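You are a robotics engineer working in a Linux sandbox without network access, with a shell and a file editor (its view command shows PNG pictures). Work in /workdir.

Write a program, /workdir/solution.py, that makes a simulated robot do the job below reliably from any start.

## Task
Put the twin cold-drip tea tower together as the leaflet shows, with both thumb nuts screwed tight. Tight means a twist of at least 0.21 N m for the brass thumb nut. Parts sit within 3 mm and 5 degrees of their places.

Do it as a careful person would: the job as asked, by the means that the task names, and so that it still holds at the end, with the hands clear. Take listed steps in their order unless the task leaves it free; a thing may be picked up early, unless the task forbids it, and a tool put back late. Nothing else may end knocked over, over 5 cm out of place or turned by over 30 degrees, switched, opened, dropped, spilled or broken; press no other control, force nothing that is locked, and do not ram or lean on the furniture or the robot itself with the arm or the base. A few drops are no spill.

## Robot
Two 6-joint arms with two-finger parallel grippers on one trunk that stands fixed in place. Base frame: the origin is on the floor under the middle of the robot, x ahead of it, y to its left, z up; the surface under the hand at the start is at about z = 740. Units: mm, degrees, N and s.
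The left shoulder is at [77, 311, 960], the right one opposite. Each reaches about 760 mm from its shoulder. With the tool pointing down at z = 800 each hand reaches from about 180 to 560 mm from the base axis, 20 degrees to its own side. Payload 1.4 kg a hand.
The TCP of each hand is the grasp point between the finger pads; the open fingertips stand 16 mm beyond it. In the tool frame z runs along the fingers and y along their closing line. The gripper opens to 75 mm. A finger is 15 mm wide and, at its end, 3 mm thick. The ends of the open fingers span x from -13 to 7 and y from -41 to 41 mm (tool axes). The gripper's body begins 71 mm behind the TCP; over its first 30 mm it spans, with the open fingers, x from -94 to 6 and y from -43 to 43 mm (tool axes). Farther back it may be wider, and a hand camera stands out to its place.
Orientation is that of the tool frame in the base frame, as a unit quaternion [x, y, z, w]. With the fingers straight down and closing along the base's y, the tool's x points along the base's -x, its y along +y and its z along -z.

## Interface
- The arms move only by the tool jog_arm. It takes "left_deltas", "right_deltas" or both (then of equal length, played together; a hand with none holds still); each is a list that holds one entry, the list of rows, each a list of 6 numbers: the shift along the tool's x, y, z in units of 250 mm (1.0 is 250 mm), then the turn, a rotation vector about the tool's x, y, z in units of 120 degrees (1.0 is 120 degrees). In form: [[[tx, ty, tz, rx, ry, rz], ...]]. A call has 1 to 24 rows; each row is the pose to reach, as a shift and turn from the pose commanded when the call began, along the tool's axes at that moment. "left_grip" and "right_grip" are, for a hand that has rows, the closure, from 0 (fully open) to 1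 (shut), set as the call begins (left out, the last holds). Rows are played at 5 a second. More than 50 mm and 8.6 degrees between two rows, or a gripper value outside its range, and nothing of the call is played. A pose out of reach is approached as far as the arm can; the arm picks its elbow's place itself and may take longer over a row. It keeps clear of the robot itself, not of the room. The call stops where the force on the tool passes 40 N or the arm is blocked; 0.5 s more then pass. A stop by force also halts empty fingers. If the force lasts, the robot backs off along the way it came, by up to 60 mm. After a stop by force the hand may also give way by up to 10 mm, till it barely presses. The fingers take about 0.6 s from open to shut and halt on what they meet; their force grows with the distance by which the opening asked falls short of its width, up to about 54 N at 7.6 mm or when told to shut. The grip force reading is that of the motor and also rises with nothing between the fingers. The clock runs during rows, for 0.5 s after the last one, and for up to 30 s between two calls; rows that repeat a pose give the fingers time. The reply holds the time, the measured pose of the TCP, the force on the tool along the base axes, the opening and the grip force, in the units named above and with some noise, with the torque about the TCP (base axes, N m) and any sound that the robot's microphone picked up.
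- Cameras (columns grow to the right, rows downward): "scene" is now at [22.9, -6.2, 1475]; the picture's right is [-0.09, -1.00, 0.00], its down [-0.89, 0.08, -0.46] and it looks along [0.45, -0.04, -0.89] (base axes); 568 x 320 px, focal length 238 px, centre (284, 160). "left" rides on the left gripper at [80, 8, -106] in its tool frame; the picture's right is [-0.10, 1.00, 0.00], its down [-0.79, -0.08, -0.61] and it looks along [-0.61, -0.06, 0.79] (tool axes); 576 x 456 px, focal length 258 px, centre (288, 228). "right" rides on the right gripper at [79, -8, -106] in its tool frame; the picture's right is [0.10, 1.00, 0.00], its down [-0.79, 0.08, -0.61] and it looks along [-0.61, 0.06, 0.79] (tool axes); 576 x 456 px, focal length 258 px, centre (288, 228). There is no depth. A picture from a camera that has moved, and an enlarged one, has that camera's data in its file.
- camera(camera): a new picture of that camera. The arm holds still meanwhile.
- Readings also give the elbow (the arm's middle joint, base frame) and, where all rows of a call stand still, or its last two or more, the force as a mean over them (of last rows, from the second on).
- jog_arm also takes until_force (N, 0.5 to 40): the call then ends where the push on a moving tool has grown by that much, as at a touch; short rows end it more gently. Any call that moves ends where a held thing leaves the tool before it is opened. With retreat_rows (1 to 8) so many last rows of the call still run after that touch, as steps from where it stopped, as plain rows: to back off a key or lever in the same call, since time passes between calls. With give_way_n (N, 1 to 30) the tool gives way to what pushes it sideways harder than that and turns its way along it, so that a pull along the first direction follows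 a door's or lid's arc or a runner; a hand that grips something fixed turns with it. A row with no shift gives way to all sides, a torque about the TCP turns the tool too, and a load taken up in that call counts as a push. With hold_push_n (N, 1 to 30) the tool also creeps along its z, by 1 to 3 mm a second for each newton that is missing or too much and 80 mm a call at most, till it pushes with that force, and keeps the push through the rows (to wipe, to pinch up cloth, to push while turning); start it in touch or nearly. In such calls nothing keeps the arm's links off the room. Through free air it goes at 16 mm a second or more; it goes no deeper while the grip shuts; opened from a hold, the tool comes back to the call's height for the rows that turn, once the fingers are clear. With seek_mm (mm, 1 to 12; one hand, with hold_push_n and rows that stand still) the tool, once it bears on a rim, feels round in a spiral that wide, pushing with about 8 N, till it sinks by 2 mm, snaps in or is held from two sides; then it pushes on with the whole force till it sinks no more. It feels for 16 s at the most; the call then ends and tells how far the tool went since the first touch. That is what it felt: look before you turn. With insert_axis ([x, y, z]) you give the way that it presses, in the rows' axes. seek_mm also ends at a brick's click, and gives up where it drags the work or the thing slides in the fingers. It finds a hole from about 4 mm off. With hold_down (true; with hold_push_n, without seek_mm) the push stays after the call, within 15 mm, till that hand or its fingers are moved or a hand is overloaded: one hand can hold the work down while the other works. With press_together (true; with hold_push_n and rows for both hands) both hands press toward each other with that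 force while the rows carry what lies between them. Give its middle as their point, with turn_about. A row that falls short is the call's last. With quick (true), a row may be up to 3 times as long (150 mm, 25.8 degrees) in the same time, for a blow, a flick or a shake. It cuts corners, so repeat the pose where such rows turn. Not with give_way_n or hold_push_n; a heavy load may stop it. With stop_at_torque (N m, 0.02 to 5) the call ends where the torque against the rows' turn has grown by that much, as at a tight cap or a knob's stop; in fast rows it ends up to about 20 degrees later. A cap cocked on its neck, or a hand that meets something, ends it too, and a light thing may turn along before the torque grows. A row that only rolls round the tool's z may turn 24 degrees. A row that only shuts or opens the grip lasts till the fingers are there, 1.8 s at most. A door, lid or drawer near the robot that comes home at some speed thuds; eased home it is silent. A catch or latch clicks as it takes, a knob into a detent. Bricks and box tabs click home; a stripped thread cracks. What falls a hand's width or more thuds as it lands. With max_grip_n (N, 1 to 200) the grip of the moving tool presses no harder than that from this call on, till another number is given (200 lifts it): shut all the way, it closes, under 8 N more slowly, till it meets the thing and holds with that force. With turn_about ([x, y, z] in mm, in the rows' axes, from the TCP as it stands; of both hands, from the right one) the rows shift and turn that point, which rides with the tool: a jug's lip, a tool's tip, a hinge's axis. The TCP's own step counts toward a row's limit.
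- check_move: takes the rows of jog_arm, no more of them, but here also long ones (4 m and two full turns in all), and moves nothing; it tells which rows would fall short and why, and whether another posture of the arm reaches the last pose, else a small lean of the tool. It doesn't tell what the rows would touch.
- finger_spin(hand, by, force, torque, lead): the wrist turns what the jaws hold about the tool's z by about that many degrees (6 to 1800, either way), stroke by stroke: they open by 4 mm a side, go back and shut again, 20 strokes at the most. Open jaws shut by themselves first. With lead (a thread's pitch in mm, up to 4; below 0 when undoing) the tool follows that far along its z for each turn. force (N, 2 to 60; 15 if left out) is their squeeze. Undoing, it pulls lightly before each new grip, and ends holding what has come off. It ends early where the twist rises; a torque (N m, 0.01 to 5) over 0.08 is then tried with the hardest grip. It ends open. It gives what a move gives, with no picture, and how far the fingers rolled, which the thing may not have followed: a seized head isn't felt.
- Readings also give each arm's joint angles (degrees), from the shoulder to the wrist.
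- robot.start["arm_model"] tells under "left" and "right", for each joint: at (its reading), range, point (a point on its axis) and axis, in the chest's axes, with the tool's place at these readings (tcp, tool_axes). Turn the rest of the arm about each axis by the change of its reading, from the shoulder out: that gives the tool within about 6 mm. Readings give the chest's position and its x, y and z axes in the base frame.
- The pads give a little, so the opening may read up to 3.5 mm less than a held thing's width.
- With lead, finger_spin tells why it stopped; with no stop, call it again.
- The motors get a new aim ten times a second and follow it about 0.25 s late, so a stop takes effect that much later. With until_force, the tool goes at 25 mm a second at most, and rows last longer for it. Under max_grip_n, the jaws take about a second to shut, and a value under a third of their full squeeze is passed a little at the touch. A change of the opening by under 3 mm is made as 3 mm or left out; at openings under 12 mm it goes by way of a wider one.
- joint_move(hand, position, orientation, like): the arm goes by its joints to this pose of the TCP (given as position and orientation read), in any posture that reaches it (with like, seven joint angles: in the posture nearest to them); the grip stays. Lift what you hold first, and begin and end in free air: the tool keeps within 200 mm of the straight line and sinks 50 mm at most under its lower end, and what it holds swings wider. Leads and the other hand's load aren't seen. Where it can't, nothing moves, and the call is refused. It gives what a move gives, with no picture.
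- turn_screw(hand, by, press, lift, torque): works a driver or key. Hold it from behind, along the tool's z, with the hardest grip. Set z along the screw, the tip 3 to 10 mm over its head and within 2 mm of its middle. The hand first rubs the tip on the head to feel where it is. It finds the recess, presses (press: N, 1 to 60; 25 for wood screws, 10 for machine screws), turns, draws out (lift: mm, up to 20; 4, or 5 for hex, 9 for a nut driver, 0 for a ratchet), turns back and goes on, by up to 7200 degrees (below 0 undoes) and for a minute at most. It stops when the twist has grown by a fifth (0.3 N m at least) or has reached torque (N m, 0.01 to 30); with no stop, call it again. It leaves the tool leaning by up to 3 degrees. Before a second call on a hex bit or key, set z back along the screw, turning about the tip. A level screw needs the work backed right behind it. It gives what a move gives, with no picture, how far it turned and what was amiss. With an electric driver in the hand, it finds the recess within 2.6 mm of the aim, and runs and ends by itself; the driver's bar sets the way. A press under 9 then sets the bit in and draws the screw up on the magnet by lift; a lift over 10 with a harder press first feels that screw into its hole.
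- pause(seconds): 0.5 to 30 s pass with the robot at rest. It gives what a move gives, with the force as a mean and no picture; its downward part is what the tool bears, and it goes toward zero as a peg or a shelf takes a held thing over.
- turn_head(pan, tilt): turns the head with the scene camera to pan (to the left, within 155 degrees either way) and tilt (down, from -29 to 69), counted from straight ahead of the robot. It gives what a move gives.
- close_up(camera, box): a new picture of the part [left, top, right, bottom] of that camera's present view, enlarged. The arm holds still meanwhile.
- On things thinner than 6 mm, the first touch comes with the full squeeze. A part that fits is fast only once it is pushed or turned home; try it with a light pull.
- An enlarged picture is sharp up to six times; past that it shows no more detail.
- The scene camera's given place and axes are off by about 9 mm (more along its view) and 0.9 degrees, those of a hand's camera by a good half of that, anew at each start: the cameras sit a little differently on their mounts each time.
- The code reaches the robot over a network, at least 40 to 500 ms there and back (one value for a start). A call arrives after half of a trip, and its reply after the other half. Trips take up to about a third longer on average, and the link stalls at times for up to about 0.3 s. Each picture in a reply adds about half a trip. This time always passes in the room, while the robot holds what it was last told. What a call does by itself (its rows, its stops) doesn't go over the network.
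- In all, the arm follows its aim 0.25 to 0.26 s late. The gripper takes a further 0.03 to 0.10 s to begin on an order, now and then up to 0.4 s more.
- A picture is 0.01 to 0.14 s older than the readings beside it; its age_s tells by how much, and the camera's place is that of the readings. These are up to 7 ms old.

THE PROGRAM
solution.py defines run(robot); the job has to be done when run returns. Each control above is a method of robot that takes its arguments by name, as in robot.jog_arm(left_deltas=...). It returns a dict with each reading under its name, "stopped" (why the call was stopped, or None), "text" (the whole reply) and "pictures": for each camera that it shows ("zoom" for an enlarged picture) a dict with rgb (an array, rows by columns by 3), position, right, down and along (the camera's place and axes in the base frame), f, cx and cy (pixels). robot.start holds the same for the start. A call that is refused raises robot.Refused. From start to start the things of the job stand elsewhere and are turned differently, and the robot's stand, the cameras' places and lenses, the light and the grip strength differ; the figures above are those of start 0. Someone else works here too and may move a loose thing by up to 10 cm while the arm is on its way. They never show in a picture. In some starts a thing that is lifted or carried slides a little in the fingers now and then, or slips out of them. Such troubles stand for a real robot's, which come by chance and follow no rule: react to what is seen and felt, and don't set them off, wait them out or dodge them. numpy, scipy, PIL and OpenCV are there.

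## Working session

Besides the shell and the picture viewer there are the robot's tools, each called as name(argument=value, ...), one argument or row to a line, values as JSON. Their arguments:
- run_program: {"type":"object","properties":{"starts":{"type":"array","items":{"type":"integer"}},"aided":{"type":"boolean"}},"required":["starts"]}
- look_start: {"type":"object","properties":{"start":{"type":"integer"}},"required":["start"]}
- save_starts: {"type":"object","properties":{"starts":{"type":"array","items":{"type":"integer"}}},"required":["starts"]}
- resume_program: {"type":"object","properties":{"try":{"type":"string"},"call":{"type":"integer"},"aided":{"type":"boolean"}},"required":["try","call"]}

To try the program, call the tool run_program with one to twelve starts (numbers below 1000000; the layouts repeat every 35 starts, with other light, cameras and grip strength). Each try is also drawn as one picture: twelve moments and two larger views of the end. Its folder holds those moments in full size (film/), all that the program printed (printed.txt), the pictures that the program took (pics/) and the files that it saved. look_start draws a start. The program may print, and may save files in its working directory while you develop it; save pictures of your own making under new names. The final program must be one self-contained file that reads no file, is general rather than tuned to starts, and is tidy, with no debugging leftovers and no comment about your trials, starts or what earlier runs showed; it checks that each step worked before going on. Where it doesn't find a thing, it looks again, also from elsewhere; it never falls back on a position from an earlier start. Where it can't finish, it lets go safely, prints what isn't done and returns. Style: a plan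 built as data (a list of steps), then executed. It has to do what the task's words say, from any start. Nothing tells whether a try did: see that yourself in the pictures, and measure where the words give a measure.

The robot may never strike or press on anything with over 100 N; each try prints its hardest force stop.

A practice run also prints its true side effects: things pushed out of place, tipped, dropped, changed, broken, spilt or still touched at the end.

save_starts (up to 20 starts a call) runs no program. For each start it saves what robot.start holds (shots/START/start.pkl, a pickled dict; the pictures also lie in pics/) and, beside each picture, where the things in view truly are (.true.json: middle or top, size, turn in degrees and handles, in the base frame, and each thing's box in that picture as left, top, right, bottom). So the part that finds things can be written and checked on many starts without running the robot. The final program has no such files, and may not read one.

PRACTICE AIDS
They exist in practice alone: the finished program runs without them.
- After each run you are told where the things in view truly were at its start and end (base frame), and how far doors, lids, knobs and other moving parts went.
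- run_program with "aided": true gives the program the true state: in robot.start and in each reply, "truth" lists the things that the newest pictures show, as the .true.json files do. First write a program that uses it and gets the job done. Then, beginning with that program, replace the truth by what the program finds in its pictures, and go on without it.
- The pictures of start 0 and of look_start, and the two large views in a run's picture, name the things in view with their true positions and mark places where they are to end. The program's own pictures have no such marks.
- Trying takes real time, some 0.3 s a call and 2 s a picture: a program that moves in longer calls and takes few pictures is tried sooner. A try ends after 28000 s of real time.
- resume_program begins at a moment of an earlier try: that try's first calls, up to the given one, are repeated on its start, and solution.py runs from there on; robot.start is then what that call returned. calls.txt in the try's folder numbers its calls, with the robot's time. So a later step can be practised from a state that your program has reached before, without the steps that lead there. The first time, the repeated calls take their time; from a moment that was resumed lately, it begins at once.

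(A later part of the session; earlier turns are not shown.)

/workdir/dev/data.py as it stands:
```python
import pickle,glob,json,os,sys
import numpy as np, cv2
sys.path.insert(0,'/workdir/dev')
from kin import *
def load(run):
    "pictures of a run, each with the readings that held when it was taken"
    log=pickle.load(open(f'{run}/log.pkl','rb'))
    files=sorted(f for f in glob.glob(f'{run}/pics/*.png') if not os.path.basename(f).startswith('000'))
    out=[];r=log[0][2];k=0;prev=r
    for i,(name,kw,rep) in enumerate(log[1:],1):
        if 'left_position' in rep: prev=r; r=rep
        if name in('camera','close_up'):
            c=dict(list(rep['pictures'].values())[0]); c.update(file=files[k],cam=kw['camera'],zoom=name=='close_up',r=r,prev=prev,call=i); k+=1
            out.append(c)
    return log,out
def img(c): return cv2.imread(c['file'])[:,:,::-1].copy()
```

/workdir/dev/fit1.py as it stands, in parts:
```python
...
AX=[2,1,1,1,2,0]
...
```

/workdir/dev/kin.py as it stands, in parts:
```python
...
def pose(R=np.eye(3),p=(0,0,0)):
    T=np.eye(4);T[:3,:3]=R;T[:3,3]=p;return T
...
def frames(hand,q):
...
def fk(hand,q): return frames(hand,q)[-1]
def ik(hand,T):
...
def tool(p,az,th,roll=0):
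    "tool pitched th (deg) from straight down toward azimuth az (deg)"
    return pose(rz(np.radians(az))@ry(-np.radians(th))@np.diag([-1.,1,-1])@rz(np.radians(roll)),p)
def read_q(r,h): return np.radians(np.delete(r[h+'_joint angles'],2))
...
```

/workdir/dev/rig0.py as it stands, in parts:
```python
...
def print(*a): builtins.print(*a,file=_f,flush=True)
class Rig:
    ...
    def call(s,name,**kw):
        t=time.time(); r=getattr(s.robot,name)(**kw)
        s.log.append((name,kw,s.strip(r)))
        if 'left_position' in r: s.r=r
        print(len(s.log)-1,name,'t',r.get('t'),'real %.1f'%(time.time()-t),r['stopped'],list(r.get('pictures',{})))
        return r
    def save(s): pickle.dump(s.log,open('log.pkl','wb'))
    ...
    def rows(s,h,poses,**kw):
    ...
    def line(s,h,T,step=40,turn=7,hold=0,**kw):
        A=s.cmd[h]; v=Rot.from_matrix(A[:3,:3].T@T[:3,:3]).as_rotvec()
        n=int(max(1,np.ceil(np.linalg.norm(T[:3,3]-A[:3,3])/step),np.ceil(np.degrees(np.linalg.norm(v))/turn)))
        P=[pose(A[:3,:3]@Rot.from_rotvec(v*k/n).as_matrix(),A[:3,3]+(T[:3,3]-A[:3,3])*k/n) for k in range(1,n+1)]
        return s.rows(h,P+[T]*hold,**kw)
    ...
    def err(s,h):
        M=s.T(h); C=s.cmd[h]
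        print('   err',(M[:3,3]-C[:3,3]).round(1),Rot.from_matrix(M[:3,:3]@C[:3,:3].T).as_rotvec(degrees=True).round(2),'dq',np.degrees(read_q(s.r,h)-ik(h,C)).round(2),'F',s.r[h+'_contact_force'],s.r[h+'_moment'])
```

View /tmp/a.png

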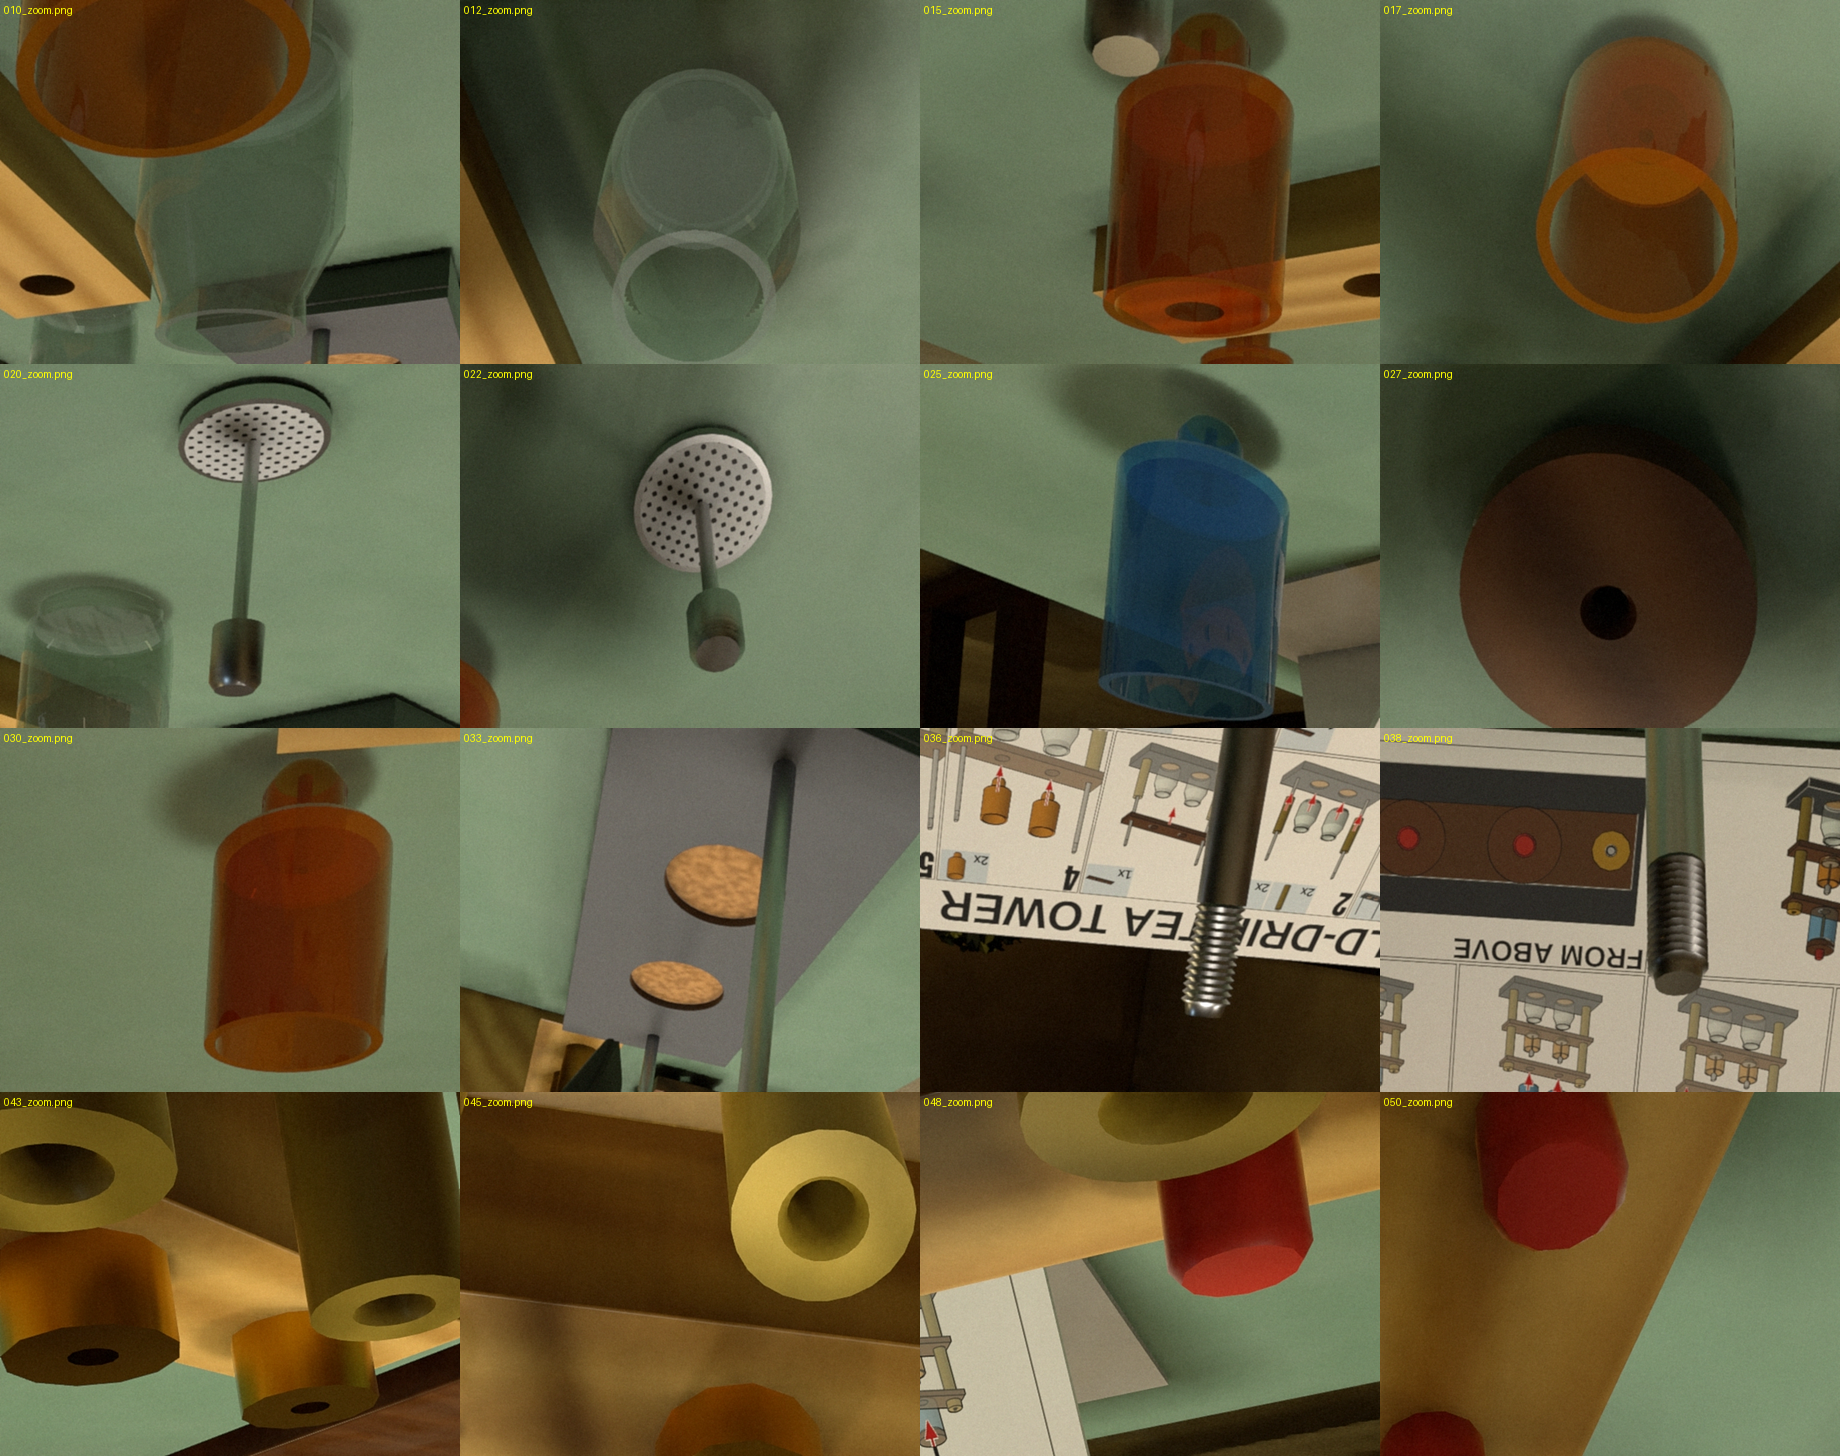

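View /tmp/b.png

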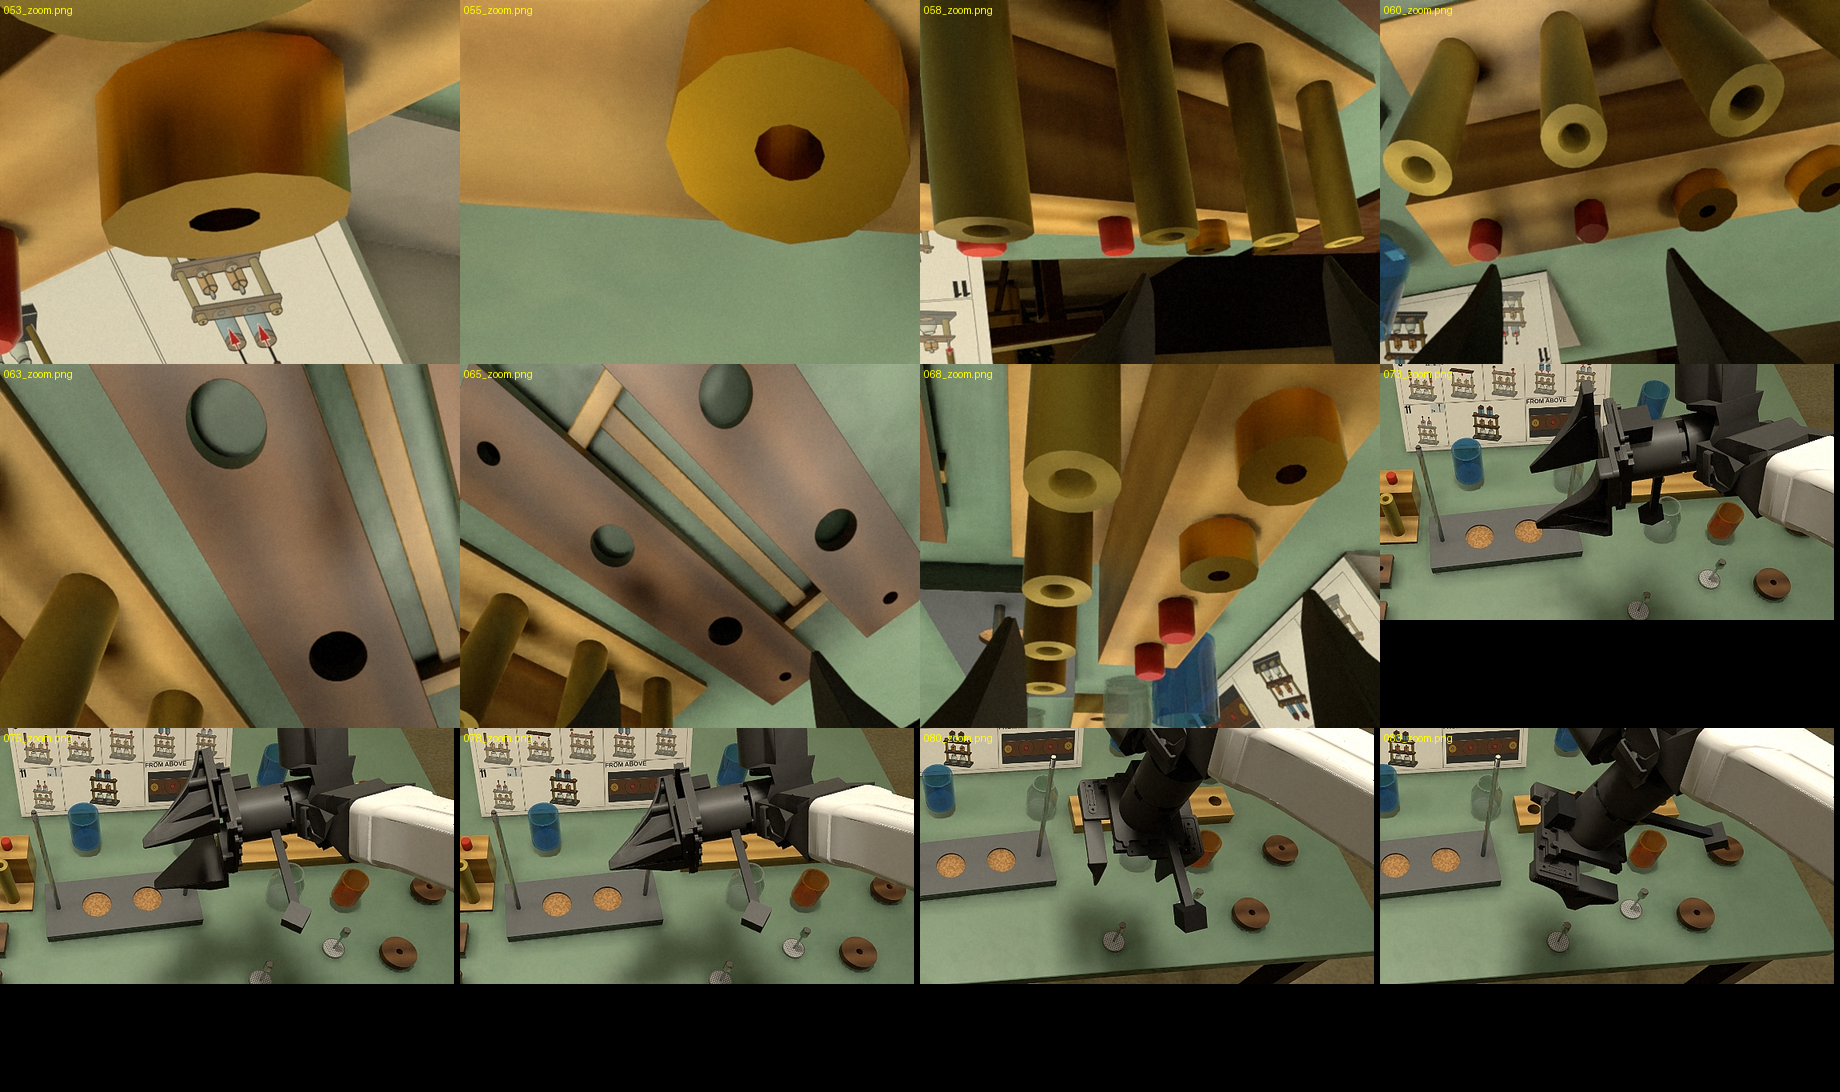

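```bash
cd /workdir; cat > dev/e4.py <<'EOF'
def run(robot):
    g=Rig(robot); rng=np.random.default_rng(5); h='right'; rec=[]
    try:
        T=g.cmd[h].copy(); T[2,3]=1060; g.line(h,T)
        for T in (tool((330,-250,1080),30,40),tool((520,-380,1000),-10,50)):
            r=g.call('joint_move',hand=h,position=list(T[:3,3]),orientation=list(Rot.from_matrix(T[:3,:3]).as_quat())); g.cmd[h]=T; g.err(h)
            q0=ik(h,T)
            for a in [0,1,2,2.2,2.4,2.6,2.8,3,3.1,3.2,3.3,3,2.7,2.4,2.1,1.8,1.5,1.2,1.1,1,0,-1,-2,-1.5,-1,-.5,0]:
                qc=q0+np.radians(a)*np.array([1,-1,1,-1,1,1])*.6
                g.rows(h,[fk(h,qc)]*2); rec.append((qc,read_q(g.r,h)))
                print('Q',a,(np.degrees(read_q(g.r,h)-q0)/np.array([1,-1,1,-1,1,1])/.6).round(2), np.degrees(read_q(g.r,h)-qc).round(2))
            g.call('pause',seconds=3);print('Q pause',np.degrees(read_q(g.r,h)-qc).round(2))
    finally: g.save()
EOF
cat dev/kin.py dev/rig0.py dev/e4.py > solution.py
```

```text
(no output)
```

run_program(
  starts=[11,3],
  aided=true,
)

```text
start 11: the program ran to its end; ended at 76 s after 59 calls; force stops 0; side effects: none; picture: runs/007_start11/film.png
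truly, at the start (base frame, mm): slate tower base middle [472.0, -17.0, 872.0], turned 93.0 degrees; walnut shelf middle [336.0, 320.0, 758.0], turned -94.0 degrees; walnut shelf middle [425.0, 314.0, 758.0], turned -94.0 degrees; bamboo spacer middle [510.0, 358.0, 798.0], turned -92.0 degrees; bamboo spacer middle [505.0, 238.0, 798.0], turned -92.0 degrees; glass flask middle [595.0, -150.0, 779.0], turned 27.0 degrees; amber leaf chamber middle [451.0, -410.0, 776.0], turned 167.0 degrees; steel filter middle [359.0, -369.0, 774.0], turned -171.0 degrees; blue water tank middle [617.0, 42.0, 786.0], turned -75.0 degrees; walnut lid middle [337.0, -469.0, 749.0], turned -88.0 degrees; bamboo spacer middle [508.0, 298.0, 798.0], turned -92.0 degrees; bamboo spacer middle [503.0, 178.0, 798.0], turned -92.0 degrees; glass flask middle [469.0, -304.0, 779.0], turned 23.0 degrees; amber leaf chamber middle [653.0, -497.0, 776.0], turned -156.0 degrees; steel filter middle [310.0, -233.0, 774.0], turned -118.0 degrees; blue water tank middle [744.0, -342.0, 786.0], turned 68.0 degrees
truly, at the end (base frame, mm): slate tower base middle [472.0, -17.0, 872.0], turned 93.0 degrees; walnut shelf middle [336.0, 320.0, 758.0], turned -94.0 degrees; walnut shelf middle [425.0, 314.0, 758.0], turned -94.0 degrees; bamboo spacer middle [510.0, 358.0, 798.0], turned -92.0 degrees; bamboo spacer middle [505.0, 238.0, 798.0], turned -92.0 degrees; glass flask middle [595.0, -150.0, 779.0], turned 27.0 degrees; amber leaf chamber middle [451.0, -410.0, 776.0], turned 167.0 degrees; steel filter middle [359.0, -369.0, 774.0], turned -171.0 degrees; blue water tank middle [617.0, 42.0, 786.0], turned -75.0 degrees; walnut lid middle [337.0, -469.0, 749.0], turned -88.0 degrees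; bamboo spacer middle [508.0, 298.0, 798.0], turned -92.0 degrees; bamboo spacer middle [503.0, 178.0, 798.0], turned -92.0 degrees; glass flask middle [469.0, -304.0, 779.0], turned 23.0 degrees; amber leaf chamber middle [653.0, -497.0, 776.0], turned -156.0 degrees; steel filter middle [310.0, -233.0, 774.0], turned -118.0 degrees; blue water tank middle [744.0, -342.0, 786.0], turned 68.0 degrees

start 3: the program ran to its end; ended at 83 s after 59 calls; force stops 0; side effects: none; picture: runs/007_start3/film.png
truly, at the start (base frame, mm): slate tower base middle [247.0, -32.0, 872.0], turned -78.0 degrees; walnut shelf middle [223.0, 289.0, 758.0], turned -79.0 degrees; walnut shelf middle [311.0, 306.0, 758.0], turned -79.0 degrees; bamboo spacer middle [424.0, 252.0, 798.0], turned -84.0 degrees; bamboo spacer middle [436.0, 133.0, 798.0], turned -84.0 degrees; glass flask middle [295.0, -236.0, 779.0], turned 100.0 degrees; amber leaf chamber middle [398.0, -605.0, 763.0], turned 0.0 degrees; steel filter middle [191.0, -216.0, 774.0], turned -122.0 degrees; blue water tank middle [481.0, -61.0, 786.0], turned -66.0 degrees; walnut lid middle [181.0, -424.0, 749.0], turned 169.0 degrees; drip needle middle [495.0, 139.0, 790.0], turned -84.0 degrees; bamboo spacer middle [430.0, 193.0, 798.0], turned -84.0 degrees; bamboo spacer middle [442.0, 73.0, 798.0], turned -84.0 degrees; glass flask middle [594.0, -482.0, 779.0], turned -105.0 degrees; amber leaf chamber middle [499.0, -400.0, 776.0], turned -95.0 degrees; steel filter middle [282.0, -472.0, 774.0], turned -101.0 degrees
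truly, at the end (base frame, mm): slate tower base middle [247.0, -32.0, 872.0], turned -78.0 degrees; walnut shelf middle [223.0, 289.0, 758.0], turned -79.0 degrees; walnut shelf middle [311.0, 306.0, 758.0], turned -79.0 degrees; bamboo spacer middle [424.0, 252.0, 798.0], turned -84.0 degrees; bamboo spacer middle [436.0, 133.0, 798.0], turned -84.0 degrees; glass flask middle [295.0, -236.0, 779.0], turned 100.0 degrees; amber leaf chamber middle [398.0, -605.0, 763.0], turned 0.0 degrees; steel filter middle [191.0, -216.0, 774.0], turned -122.0 degrees; blue water tank middle [481.0, -61.0, 786.0], turned -66.0 degrees; walnut lid middle [181.0, -424.0, 749.0], turned 169.0 degrees; drip needle middle [495.0, 139.0, 790.0], turned -84.0 degrees; bamboo spacer middle [430.0, 193.0, 798.0], turned -84.0 degrees; bamboo spacer middle [442.0, 73.0, 798.0], turned -84.0 degrees; glass flask middle [594.0, -482.0, 779.0], turned -105.0 degrees; amber leaf chamber middle [499.0, -400.0, 776.0], turned -95.0 degrees; steel filter middle [282.0, -472.0, 774.0], turned -101.0 degrees
```

```bash
cd /workdir; grep "^Q\|err\|joint_move" runs/007_start11/out.txt;  grep "^Q\|err" runs/007_start3/out.txt | head -29
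```

```text
2 joint_move t 2.5 real 0.9 None []
   err [1.3 0.  1.1] [-0.32 -0.29  0.2 ] dq [ 0.19  0.22 -0.35 -0.01  0.24 -0.17] F [1.2, -1.5, 1.7] [0.03, 0.02, 0.12]
Q 0 [ 0.15 -0.36 -0.58  0.02  0.23 -0.46] [ 0.09  0.22 -0.35 -0.01  0.14 -0.27]
Q 1 [0.98 0.31 0.09 0.35 0.9  0.71] [-0.01  0.42 -0.55  0.39 -0.06 -0.17]
Q 2 [2.15 1.81 1.75 1.35 1.73 2.04] [ 0.09  0.12 -0.15  0.39 -0.16  0.03]
Q 2.2 [1.98 1.81 1.75 1.35 1.73 2.04] [-0.13  0.24 -0.27  0.51 -0.28 -0.09]
Q 2.4 [1.98 1.81 1.75 1.52 1.57 2.04] [-0.25  0.36 -0.39  0.53 -0.5  -0.21]
Q 2.6 [2.48 1.81 1.75 1.52 1.73 2.04] [-0.07  0.48 -0.51  0.65 -0.52 -0.33]
Q 2.8 [2.65 2.31 2.09 1.85 2.07 2.71] [-0.09  0.3  -0.43  0.57 -0.44 -0.05]
Q 3 [2.65 2.31 2.09 1.85 2.07 2.71] [-0.21  0.42 -0.55  0.69 -0.56 -0.17]
Q 3.1 [2.65 2.47 2.25 1.85 2.07 2.71] [-0.27  0.38 -0.51  0.75 -0.62 -0.23]
Q 3.2 [2.65 2.64 2.42 1.85 2.07 2.71] [-0.33  0.34 -0.47  0.81 -0.68 -0.29]
Q 3.3 [2.65 2.64 2.42 1.85 2.07 2.71] [-0.39  0.4  -0.53  0.87 -0.74 -0.35]
Q 3 [2.65 2.64 2.42 1.85 2.07 2.71] [-0.21  0.22 -0.35  0.69 -0.56 -0.17]
Q 2.7 [2.48 2.64 2.42 1.85 2.07 2.71] [-0.13  0.04 -0.17  0.51 -0.38  0.01]
Q 2.4 [2.48 2.64 2.42 2.02 2.07 2.71] [ 0.05 -0.14  0.01  0.23 -0.2   0.19]
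Q 2.1 [2.31 2.64 2.42 2.02 2.07 2.54] [ 0.13 -0.32  0.19  0.05 -0.02  0.27]
Q 1.8 [1.81 2.47 2.42 1.85 1.9  2.38] [ 0.01 -0.4   0.37 -0.03  0.06  0.35]
Q 1.5 [1.31 2.31 2.42 1.85 1.57 1.54] [-0.11 -0.48  0.55 -0.21  0.04  0.03]
Q 1.2 [1.15 1.97 2.09 1.85 1.57 1.54] [-0.03 -0.46  0.53 -0.39  0.22  0.21]
Q 1.1 [1.15 1.97 2.09 1.85 1.57 1.54] [ 0.03 -0.52  0.59 -0.45  0.28  0.27]
Q 1 [1.31 1.97 2.09 1.85 1.57 1.54] [ 0.19 -0.58  0.65 -0.51  0.34  0.33]
Q 0 [0.48 0.64 0.75 0.69 0.73 0.38] [ 0.29 -0.38  0.45 -0.41  0.44  0.23]
Q -1 [-0.85 -1.03 -0.91 -0.48 -0.93 -0.62] [ 0.09  0.02  0.05 -0.31  0.04  0.23]
Q -2 [-1.85 -1.86 -1.58 -1.48 -1.77 -1.96] [ 0.09 -0.08  0.25 -0.31  0.14  0.03]
Q -1.5 [-1.69 -1.69 -1.58 -1.48 -1.6  -1.79] [-0.11  0.12 -0.05 -0.01 -0.06 -0.17]
Q -1 [-1.35 -1.69 -1.58 -1.48 -1.6  -1.62] [-0.21  0.42 -0.35  0.29 -0.36 -0.37]
Q -0.5 [-0.85 -0.86 -0.91 -0.98 -1.1  -0.79] [-0.21  0.22 -0.25  0.29 -0.36 -0.17]
Q 0 [-0.85 -0.86 -0.91 -0.98 -1.1  -0.79] [-0.51  0.52 -0.55  0.59 -0.66 -0.47]
Q pause [-0.41  0.52 -0.55  0.59 -0.66 -0.47]
31 joint_move t 39.6 real 1.3 None []
   err [-1.7  1.  -4.3] [0.34 1.01 0.5 ] dq [-0.07  0.37  0.04  0.59 -0.53 -0.21] F [-3.8, 1.5, -1.1] [-0.01, 0.16, 0.05]
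Q 0 [ 0.05 -0.45  0.06 -1.16 -0.72 -0.35] [ 0.03  0.27  0.04  0.69 -0.43 -0.21]
Q 1 [0.72 0.39 0.73 0.84 0.45 0.82] [-0.17  0.37 -0.16  0.09 -0.33 -0.11]
Q 2 [1.72 1.55 1.73 1.51 1.28 1.82] [-0.17  0.27 -0.16  0.29 -0.43 -0.11]
Q 2.2 [1.88 1.55 1.73 1.51 1.45 1.98] [-0.19  0.39 -0.28  0.41 -0.45 -0.13]
Q 2.4 [2.05 1.55 1.73 1.51 1.62 2.15] [-0.21  0.51 -0.4   0.53 -0.47 -0.15]
Q 2.6 [2.22 1.55 1.73 1.51 1.78 2.15] [-0.23  0.63 -0.52  0.65 -0.49 -0.27]
Q 2.8 [2.38 1.55 1.73 1.51 2.12 2.65] [-0.25  0.75 -0.64  0.77 -0.41 -0.09]
Q 3 [2.55 2.55 2.23 2.01 1.95 2.65] [-0.27  0.27 -0.46  0.59 -0.63 -0.21]
Q 3.1 [2.72 2.72 2.4  2.01 2.12 2.65] [-0.23  0.23 -0.42  0.65 -0.59 -0.27]
Q 3.2 [2.88 2.72 2.56 2.18 2.62 3.15] [-0.19  0.29 -0.38  0.61 -0.35 -0.03]
Q 3.3 [2.88 2.72 2.56 2.18 2.62 3.15] [-0.25  0.35 -0.44  0.67 -0.41 -0.09]
Q 3 [2.88 2.72 2.9  2.51 2.62 3.15] [-0.07  0.17 -0.06  0.29 -0.23  0.09]
Q 2.7 [2.88 2.72 3.06 2.68 2.95 2.82] [ 0.11 -0.01  0.22  0.01  0.15  0.07]
Q 2.4 [2.55 2.72 3.06 2.84 2.62 2.82] [ 0.09 -0.19  0.4  -0.27  0.13  0.25]
Q 2.1 [2.38 2.72 3.06 2.84 2.62 2.82] [ 0.17 -0.37  0.58 -0.45  0.31  0.43]
Q 1.8 [1.72 2.55 2.06 1.34 1.78 1.98] [-0.05 -0.45  0.16  0.27 -0.01  0.11]
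Q 1.5 [1.72 2.39 2.06 1.34 1.95 2.15] [ 0.13 -0.53  0.34  0.09  0.27  0.39]
Q 1.2 [1.22 2.05 1.9  1.51 1.62 1.82] [ 0.01 -0.51  0.42 -0.19  0.25  0.37]
Q 1.1 [1.22 2.05 1.9  1.51 1.62 1.82] [ 0.07 -0.57  0.48 -0.25  0.31  0.43]
Q 1 [1.05 1.55 1.4  0.84 1.28 1.48] [ 0.03 -0.33  0.24  0.09  0.17  0.29]
Q 0 [0.05 0.72 0.9  0.51 0.45 0.48] [ 0.03 -0.43  0.54 -0.31  0.27  0.29]
Q -1 [-1.12 -0.28 -0.77 -0.66 -0.88 -0.85] [-0.07 -0.43  0.14 -0.21  0.07  0.09]
Q -2 [-2.12 -1.45 -1.6  -1.66 -1.72 -2.02] [-0.07 -0.33  0.24 -0.21  0.17 -0.01]
Q -1.5 [-1.78 -1.45 -1.6  -1.49 -1.38 -1.85] [-0.17 -0.03 -0.06 -0.01  0.07 -0.21]
Q -1 [-1.45 -1.45 -1.6  -1.66 -1.38 -1.68] [-0.27  0.27 -0.36  0.39 -0.23 -0.41]
Q -0.5 [-0.95 -1.28 -1.1  -0.99 -0.88 -1.02] [-0.27  0.47 -0.36  0.29 -0.23 -0.31]
Q 0 [-0.45 -0.78 -0.77 -0.66 -0.55 -0.35] [-0.27  0.47 -0.46  0.39 -0.33 -0.21]
Q pause [-0.27  0.47 -0.36  0.39 -0.33 -0.21]
   err [ 0.6 -0.9 -0.7] [-0.09  0.03 -0.29] dq [-0.11  0.12  0.05 -0.11  0.24  0.13] F [3.5, -2.2, 4.2] [-0.01, 0.1, 0.11]
Q 0 [-0.19 -0.19  0.09  0.02  0.23  0.04] [-0.11  0.12  0.05 -0.01  0.14  0.03]
Q 1 [0.65 0.64 0.42 0.19 0.57 0.21] [-0.21  0.22 -0.35  0.49 -0.26 -0.47]
Q 2 [1.65 1.31 1.09 0.85 1.57 1.38] [-0.21  0.42 -0.55  0.69 -0.26 -0.37]
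Q 2.2 [1.65 1.31 1.09 0.85 1.57 1.38] [-0.33  0.54 -0.67  0.81 -0.38 -0.49]
Q 2.4 [2.48 1.81 1.59 1.52 2.4  2.21] [ 0.05  0.36 -0.49  0.53 -0.   -0.11]
Q 2.6 [2.48 1.81 1.59 1.52 2.4  2.21] [-0.07  0.48 -0.61  0.65 -0.12 -0.23]
Q 2.8 [2.65 1.97 1.75 1.52 2.57 2.38] [-0.09  0.5  -0.63  0.77 -0.14 -0.25]
Q 3 [2.65 1.97 1.75 1.52 2.57 2.38] [-0.21  0.62 -0.75  0.89 -0.26 -0.37]
Q 3.1 [2.65 1.97 1.92 1.52 2.57 2.38] [-0.27  0.68 -0.71  0.95 -0.32 -0.43]
Q 3.2 [3.15 3.47 3.42 3.19 2.73 3.04] [-0.03 -0.16  0.13  0.01 -0.28 -0.09]
Q 3.3 [2.98 3.47 3.42 3.19 2.73 3.04] [-0.19 -0.1   0.07  0.07 -0.34 -0.15]
Q 3 [2.98 3.47 3.42 3.19 2.73 3.04] [-0.01 -0.28  0.25 -0.11 -0.16  0.03]
Q 2.7 [2.65 3.47 3.42 3.19 2.4  2.88] [-0.03 -0.46  0.43 -0.29 -0.18  0.11]
Q 2.4 [2.65 3.47 3.42 3.19 2.4  2.88] [ 0.15 -0.64  0.61 -0.47 -0.    0.29]
Q 2.1 [2.48 2.14 2.25 2.52 2.4  2.71] [ 0.23 -0.02  0.09 -0.25  0.18  0.37]
Q 1.8 [2.48 2.14 2.25 2.35 2.4  2.71] [ 0.41 -0.2   0.27 -0.33  0.36  0.55]
Q 1.5 [1.48 1.47 1.92 1.52 1.57 1.54] [-0.01  0.02  0.25 -0.01  0.04  0.03]
Q 1.2 [1.31 1.31 1.59 1.52 1.4  1.38] [ 0.07 -0.06  0.23 -0.19  0.12  0.11]
Q 1.1 [1.31 1.31 1.59 1.52 1.4  1.54] [ 0.13 -0.12  0.29 -0.25  0.18  0.27]
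Q 1 [1.31 1.31 1.59 1.52 1.4  1.54] [ 0.19 -0.18  0.35 -0.31  0.24  0.33]
Q 0 [0.15 0.14 0.42 0.52 0.4  0.21] [ 0.09 -0.08  0.25 -0.31  0.24  0.13]
Q -1 [-0.69 -0.69 -0.41 -0.31 -0.43 -0.79] [ 0.19 -0.18  0.35 -0.41  0.34  0.13]
Q -2 [-1.52 -1.53 -1.08 -0.98 -1.27 -1.79] [ 0.29 -0.28  0.55 -0.61  0.44  0.13]
Q -1.5 [-1.35 -1.53 -1.08 -0.98 -1.27 -1.79] [ 0.09  0.02  0.25 -0.31  0.14 -0.17]
Q -1 [-1.02 -1.53 -1.08 -0.98 -1.1  -1.46] [-0.01  0.32 -0.05 -0.01 -0.06 -0.27]
Q -0.5 [-0.19 -0.86 -0.75 -0.48 -0.27 -0.46] [ 0.19  0.22 -0.15 -0.01  0.14  0.03]
Q 0 [-0.19 -0.86 -0.75 -0.48 -0.27 -0.46] [-0.11  0.52 -0.45  0.29 -0.16 -0.27]
Q pause [-0.11  0.52 -0.45  0.29 -0.16 -0.27]
```

```bash
cd /workdir; cat > t.py <<'EOF'
import sys; sys.path.insert(0,'dev')
from fit1 import *
for run in ('runs/007_start11','runs/007_start3'):
    log=pickle.load(open(run+'/log.pkl','rb'));h='right';X=[];Y=[]
    for name,kw,r in log[2:]:
        if name=='joint_move': C=pose(Rot.from_quat(kw['orientation']).as_matrix(),kw['position'])
        elif name=='jog_arm':
            d=np.array(kw['right_deltas'][0][-1]);C=C@pose(Rot.from_rotvec(d[3:]*120,degrees=True).as_matrix(),d[:3]*250)
        q=read_q(r,h);F=frames(h,q);sg=[1,1,1,1,-1,1];p=F[-1][:3,3]
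        tau=[sg[j]*F[j][:3,AX[j]]@(np.cross((p-F[j][:3,3])/1000,r[h+'_contact_force'])+r[h+'_moment']) for j in range(6)]
        X.append(q-ik(h,C));Y.append(tau)
    X=np.array(X);Y=np.array(Y)
    print([np.polyfit(X[:,j],Y[:,j],1).round(2) for j in range(6)],[np.corrcoef(X[:,j],Y[:,j])[0,1].round(2) for j in range(6)])
EOF
python3 t.py
cat > dev/e5.py <<'EOF'
def run(robot):
    g=Rig(robot); rng=np.random.default_rng(5); h='right'
    def up(T,d): T=T.copy(); T[2,3]+=d; return T
    try:
        T=g.cmd[h].copy(); T[2,3]=1060; g.line(h,T)
        for T in (tool((330,-250,1080),30,40),tool((520,-380,1000),-10,50),tool((450,-200,1100),60,45),tool((350,-420,930),30,10)):
            U=up(T,30)
            r=g.call('joint_move',hand=h,position=list(U[:3,3]),orientation=list(Rot.from_matrix(U[:3,:3]).as_quat())); g.cmd[h]=U
            q0=ik(h,T)
            for name in ('hop','slowhop','dither','dither2'):
                C=T.copy();out=[];b=np.zeros(6)
                for it in range(5):
                    if name=='hop': P=[up(C,20),up(C,20),up(C,10),C,C]
                    elif name=='slowhop': P=[up(C,15),up(C,15)]+[up(C,d) for d in (12,9,6,3,0,0)]
                    else:
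                        A=[1.3,-1.1,.9,-.7,.5,-.3,0,0] if name=='dither' else [1,1,-.8,-.8,.6,.6,-.4,-.4,0,0]
                        P=[fk(h,ik(h,C)+np.radians(a)*np.array([.7,1,-1,1,1,1])) for a in A]
                    g.rows(h,P);e=g.T(h)[:3,3]-T[:3,3];out.append(str(e.round(1)));C[:3,3]-=e*(1 if it==0 else .7)
                g.rows(h,[up(C,-3),up(C,-6),up(C,-6)]);e=g.T(h)[:3,3]-T[:3,3]
                print('Q',name,' '.join(out),'then -6:',e.round(1))
    finally: g.save()
EOF
cat dev/kin.py dev/rig0.py dev/e5.py > solution.py
```

```text
[array([35.75,  0.05]), array([-1.95,  0.04]), array([51.16,  0.02]), array([-28.05,   0.05]), array([-11.16,  -0.03]), array([11.37, -0.  ])] [np.float64(0.32), np.float64(-0.04), np.float64(0.54), np.float64(-0.49), np.float64(-0.48), np.float64(0.67)]
[array([60.9 ,  0.01]), array([-6.22,  0.15]), array([59.18,  0.14]), array([-24.88,   0.06]), array([-10.47,  -0.  ]), array([9.04, 0.  ])] [np.float64(0.63), np.float64(-0.09), np.float64(0.4), np.float64(-0.3), np.float64(-0.39), np.float64(0.54)]
```

run_program(
  starts=[11,9],
  aided=true,
)

```text
start 11: the program ran to its end; ended at 216 s after 101 calls; force stops 0; side effects: none; picture: runs/008_start11/film.png
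truly, at the start (base frame, mm): slate tower base middle [472.0, -17.0, 872.0], turned 93.0 degrees; walnut shelf middle [336.0, 320.0, 758.0], turned -94.0 degrees; walnut shelf middle [425.0, 314.0, 758.0], turned -94.0 degrees; bamboo spacer middle [510.0, 358.0, 798.0], turned -92.0 degrees; bamboo spacer middle [505.0, 238.0, 798.0], turned -92.0 degrees; glass flask middle [595.0, -150.0, 779.0], turned 27.0 degrees; amber leaf chamber middle [451.0, -410.0, 776.0], turned 167.0 degrees; steel filter middle [359.0, -369.0, 774.0], turned -171.0 degrees; blue water tank middle [617.0, 42.0, 786.0], turned -75.0 degrees; walnut lid middle [337.0, -469.0, 749.0], turned -88.0 degrees; bamboo spacer middle [508.0, 298.0, 798.0], turned -92.0 degrees; bamboo spacer middle [503.0, 178.0, 798.0], turned -92.0 degrees; glass flask middle [469.0, -304.0, 779.0], turned 23.0 degrees; amber leaf chamber middle [653.0, -497.0, 776.0], turned -156.0 degrees; steel filter middle [310.0, -233.0, 774.0], turned -118.0 degrees; blue water tank middle [744.0, -342.0, 786.0], turned 68.0 degrees
truly, at the end (base frame, mm): slate tower base middle [472.0, -17.0, 872.0], turned 93.0 degrees; walnut shelf middle [336.0, 320.0, 758.0], turned -94.0 degrees; walnut shelf middle [425.0, 314.0, 758.0], turned -94.0 degrees; bamboo spacer middle [510.0, 358.0, 798.0], turned -92.0 degrees; bamboo spacer middle [505.0, 238.0, 798.0], turned -92.0 degrees; glass flask middle [595.0, -150.0, 779.0], turned 27.0 degrees; amber leaf chamber middle [451.0, -410.0, 776.0], turned 167.0 degrees; steel filter middle [359.0, -369.0, 774.0], turned -171.0 degrees; blue water tank middle [617.0, 42.0, 786.0], turned -75.0 degrees; walnut lid middle [337.0, -469.0, 749.0], turned -88.0 degrees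; drip needle middle [565.0, 236.0, 790.0], turned -92.0 degrees; bamboo spacer middle [508.0, 298.0, 798.0], turned -92.0 degrees; bamboo spacer middle [503.0, 178.0, 798.0], turned -92.0 degrees; glass flask middle [469.0, -304.0, 779.0], turned 23.0 degrees; amber leaf chamber middle [653.0, -497.0, 776.0], turned -156.0 degrees; steel filter middle [310.0, -233.0, 774.0], turned -118.0 degrees

start 9: the program ran to its end; ended at 213 s after 101 calls; force stops 0; side effects: none; picture: runs/008_start9/film.png
truly, at the start (base frame, mm): slate tower base middle [481.0, 57.0, 872.0], turned 73.0 degrees; walnut shelf middle [286.0, 401.0, 758.0], turned -90.0 degrees; walnut shelf middle [376.0, 402.0, 758.0], turned -90.0 degrees; bamboo spacer middle [536.0, 493.0, 798.0], turned -113.0 degrees; bamboo spacer middle [488.0, 383.0, 798.0], turned -113.0 degrees; glass flask middle [435.0, -237.0, 779.0], turned 94.0 degrees; amber leaf chamber middle [390.0, -466.0, 776.0], turned 163.0 degrees; steel filter middle [330.0, -260.0, 774.0], turned -6.0 degrees; blue water tank middle [434.0, -141.0, 786.0], turned 105.0 degrees; walnut lid middle [306.0, -356.0, 749.0], turned -71.0 degrees; drip needle middle [544.0, 359.0, 790.0], turned -113.0 degrees; bamboo spacer middle [512.0, 438.0, 798.0], turned -113.0 degrees; bamboo spacer middle [465.0, 328.0, 798.0], turned -113.0 degrees; glass flask middle [474.0, -475.0, 779.0], turned -86.0 degrees; amber leaf chamber middle [602.0, -218.0, 776.0], turned -56.0 degrees; steel filter middle [290.0, -19.0, 774.0], turned 12.0 degrees
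truly, at the end (base frame, mm): slate tower base middle [481.0, 57.0, 872.0], turned 73.0 degrees; walnut shelf middle [286.0, 401.0, 758.0], turned -90.0 degrees; walnut shelf middle [376.0, 402.0, 758.0], turned -90.0 degrees; bamboo spacer middle [536.0, 493.0, 798.0], turned -113.0 degrees; bamboo spacer middle [488.0, 383.0, 798.0], turned -113.0 degrees; glass flask middle [435.0, -237.0, 779.0], turned 94.0 degrees; amber leaf chamber middle [390.0, -466.0, 776.0], turned 163.0 degrees; steel filter middle [330.0, -260.0, 774.0], turned -6.0 degrees; blue water tank middle [434.0, -141.0, 786.0], turned 105.0 degrees; walnut lid middle [306.0, -356.0, 749.0], turned -71.0 degrees; drip needle middle [544.0, 359.0, 790.0], turned -113.0 degrees; bamboo spacer middle [512.0, 438.0, 798.0], turned -113.0 degrees; bamboo spacer middle [465.0, 328.0, 798.0], turned -113.0 degrees; glass flask middle [474.0, -475.0, 779.0], turned -86.0 degrees; amber leaf chamber middle [602.0, -218.0, 776.0], turned -56.0 degrees; steel filter middle [290.0, -19.0, 774.0], turned 12.0 degrees
```

```bash
cd /workdir; grep -h "^Q" runs/008_start*/out.txt
```

```text
Q hop [-0.9 -0.4 -0.2] [0.5 0.  0.2] [-1.4  0.7 -0.2] [-1.6 -0.2  1.1] [-0.2 -0.7  1.2] then -6: [ 0.5 -0.1 -5.5]
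Q slowhop [-3.  -1.2  0.4] [0.5 0.1 0.6] [0.8 1.3 1.1] [-1.5 -0.7 -0.8] [0.1 0.1 0.4] then -6: [-0.5  0.1 -6.3]
Q dither [-2.5 -0.5  0.5] [0.2 0.5 1. ] [-0.4 -0.7  0.6] [-0.7 -0.6  0.2] [ 0.2  0.8 -0.3] then -6: [-1.1 -0.1 -7. ]
Q dither2 [-3.1  0.   1.4] [ 0.2 -0.6 -0.4] [0.3 0.8 0. ] [ 0.4 -0.1 -0.3] [ 0.   0.5 -0.1] then -6: [-0.9 -0.1 -6.6]
Q hop [-1.3  1.6  3.2] [-1.  -0.1  2.2] [-0.6  1.   5.4] [ 0.  -0.2  3.9] [-0.2  1.1  1.5] then -6: [ 0.2  1.1 -4.3]
Q slowhop [-2.3  3.3  9.5] [-1.1  0.1  6.1] [-0.5  0.1  0.7] [-0.1 -0.7  1.5] [ 0.2 -0.2  0.5] then -6: [-0.7  0.  -6.4]
Q dither [-2.9  2.6 11.6] [-1.   0.1 -1.1] [ 1.2 -0.3 -0.6] [0.6 1.2 1.6] [ 0.5 -0.2  0.6] then -6: [-1.1  0.1 -4.8]
Q dither2 [-4.1  2.3 12.3] [ 0.8  1.4 -1.5] [ 0.   0.6 -1.2] [1.1 0.  1.4] [-0.3 -1.   0. ] then -6: [-0.8 -0.8 -2.9]
Q hop [ 0.4 -1.4 -3.6] [-1.  -2.4 -1.9] [-0.1 -2.  -3. ] [ 1.3 -0.9 -3.4] [ 0.5 -1.2 -2.5] then -6: [-0.3 -0.9 -7.1]
Q slowhop [  1.   -6.7 -13.3] [ 1.2 -0.4 -0.4] [-1.7  0.4 -1.1] [0.  0.9 0.3] [-0.1 -0.1  0.3] then -6: [ 0.3  0.6 -4.8]
Q dither [  0.9  -6.6 -12.1] [-0.9  2.2 -1.8] [ 0.3 -0.7  2.7] [ 1.1 -0.5 -0.3] [ 0.5 -0.2 -0.7] then -6: [-0.4 -0.4 -6.2]
Q dither2 [  0.9  -4.5 -13.1] [-0.2 -1.6  1.1] [ 0.8  0.7 -0.2] [0.  0.8 0.8] [-1.1 -0.7  0.6] then -6: [-0.1 -1.1 -7.2]
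Q hop [ 0.3 -0.2  1.6] [0.  0.7 1.2] [-1.5  0.5  1.4] [-1.3  0.3  1.8] [0.6 1.2 3.4] then -6: [ 0.   0.5 -3. ]
Q slowhop [-1.   2.3  8.7] [ 0.8 -0.3  1.2] [-1.7 -0.6 -1.1] [ 0.7 -0.2 -0.2] [0.5 0.2 0.2] then -6: [ 0.6  0.5 -5.1]
Q dither [-1.9  1.   6.8] [ 0.7  0.8 -0.6] [-0.1  0.7  0. ] [-0.2 -0.1 -0.1] [ 0.5 -0.6  0.8] then -6: [ 0.3 -0.2 -3.7]
Q dither2 [-1.1  1.5  6.9] [-1.7  0.6 -1.5] [ 0.1 -0.3  0.5] [ 0.2  0.  -0.8] [ 1.4 -0.8 -0.3] then -6: [ 0.7 -0.8 -4.9]
Q hop [ 0.1 -0.9 -0.6] [ 0.2 -0.7  0.1] [-0.2 -0.8  0.4] [-0.4  0.4 -0.1] [0.1 0.3 0. ] then -6: [ 0.1  1.  -6.3]
Q slowhop [-0.2 -1.6 -0.2] [ 0.3 -0.6 -1.6] [-0.7  0.5  1. ] [ 0.  -0.3 -0.4] [0.3 0.6 1.2] then -6: [-0.2  0.6 -6.4]
Q dither [-0.3 -0.4  0.2] [ 0.3 -1.2 -1. ] [-0.6 -0.2 -0.4] [ 0.5  0.4 -0.5] [ 0.  -0.3  0.7] then -6: [-0.1 -0.3 -6.3]
Q dither2 [ 0.2 -1.5 -0.8] [-0.6 -0.1 -0.4] [-0.5  0.3  0.5] [0.8 0.7 0.1] [ 0.3 -0.4  0. ] then -6: [-0.7 -0.4 -5.7]
Q hop [0.  2.  3.7] [-0.5  1.7  1.8] [-0.1  0.9  2.2] [-0.7  0.9  1.9] [0.5 0.2 2.6] then -6: [-0.3  1.  -3.5]
Q slowhop [-1.2  4.2  8.4] [-0.6  1.3  4.1] [ 1.2 -0.1  1.5] [ 0.1 -0.7 -0.7] [ 0.  -0.2 -0.7] then -6: [-0.4  0.1 -5.1]
Q dither [-0.2  5.8  9.4] [-0.9 -1.2  0. ] [ 0.8  1.  -0.2] [-0.6 -0.7 -1.3] [ 0.  -0.1  0.7] then -6: [-0.6 -1.1 -4.3]
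Q dither2 [0.1 4.4 8. ] [-0.4 -0.1  0.6] [-0.3  0.6 -1.2] [-0.3  0.6  0.5] [ 0.7 -0.3  0.4] then -6: [-0.5 -0.5 -5. ]
Q hop [ 0.3 -1.1 -1.6] [-0.3 -0.6 -1.9] [-0.7 -0.8 -1.3] [-0.6  0.1 -2.9] [-0.1  0.3 -1.8] then -6: [-0.1  0.6 -7.3]
Q slowhop [-0.6 -1.1 -9.2] [ 0.  -0.6  0.2] [0.8 0.2 0.7] [ 0.  -0.4 -0.5] [-1.  -0.8 -0.1] then -6: [ 0.  -0.6 -5.7]
Q dither [-1.7 -1.4 -7.5] [ 0.9 -0.7 -0.7] [0.4 0.1 0.4] [-0.1  0.4  0.9] [-0.1  0.6 -0.4] then -6: [ 0.4 -0.3 -7.6]
Q dither2 [-1.5 -1.5 -7.7] [0.8 0.5 0. ] [ 0.3 -0.1  0.2] [-0.6 -0.2 -0.6] [ 0.1  0.2 -0.1] then -6: [ 0.3  0.2 -6.5]
Q hop [0.2 0.4 1.9] [-0.2  0.6  2. ] [-1.3  0.1  2. ] [-0.2  0.6  2.3] [-0.4  1.   2.1] then -6: [-0.4  0.6 -3.8]
Q slowhop [-1.1  2.3  9.5] [0.5 0.1 0.8] [-0.6 -0.4 -0.2] [0.2 0.2 0.9] [ 1.5  0.5 -0.6] then -6: [ 0.3  0.9 -6.5]
Q dither [-0.9  2.   7.2] [-0.1 -0.6  0.6] [-0.8 -0.6  0.9] [ 0.7  0.4 -0.5] [ 0.2  1.  -0.4] then -6: [ 0.7  0.  -3.7]
Q dither2 [-1.1  2.   7.4] [ 0.5  0.1 -0.1] [-0.7  0.4 -0.4] [ 0.3  0.1 -0.1] [ 0.  -0.3  0.8] then -6: [-0.2 -0.4 -3.9]
```

```bash
cd /workdir; cat > dev/e6.py <<'EOF'
def run(robot):
    g=Rig(robot); h='right'
    def sh(T,d): T=T.copy(); T[:3,3]+=d; return T
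    def jm(U):
        g.call('joint_move',hand=h,position=list(U[:3,3]),orientation=list(Rot.from_matrix(U[:3,:3]).as_quat())); g.cmd[h]=U
    Z=np.array([0,0,1.]);Y=np.array([0,1.,0])
    try:
        T=g.cmd[h].copy(); T[2,3]=1060; g.line(h,T)
        T=tool((520,-380,1000),-10,50)
        for name,ds in (('20,20,10,0,0',[20*Z,20*Z,10*Z,0*Z,0*Z]),('10,20,10,0,0',[10*Z,20*Z,10*Z,0*Z,0*Z]),('5,10,15,20,10,0,0',[a*Z for a in (5,10,15,20,10,0,0)]),('0,20,20,10,0,0',[a*Z for a in (0,20,20,10,0,0)]),('40,20,0',[a*Z for a in (40,20,0)]),('-20',[a*Z for a in (-20,-20,-10,0,0)]),('y20',[a*Y for a in (20,20,10,0,0)]),('slowback',[a*Z for a in (20,20,15,10,6,3,0,0)]),('10,10,5',[a*Z for a in (10,10,5,0,0)])):
            jm(sh(T,60*Z));jm(T);out=[str((g.T(h)[:3,3]-T[:3,3]).round(1))]
            for it in range(5):
                g.rows(h,[sh(T,d) for d in ds]);out.append(str((g.T(h)[:3,3]-T[:3,3]).round(1)))
            print('Q',name,' '.join(out),g.r[h+'_contact_force'])
    finally: g.save()
EOF
cat dev/kin.py dev/rig0.py dev/e6.py > solution.py
```

```text
(no output)
```

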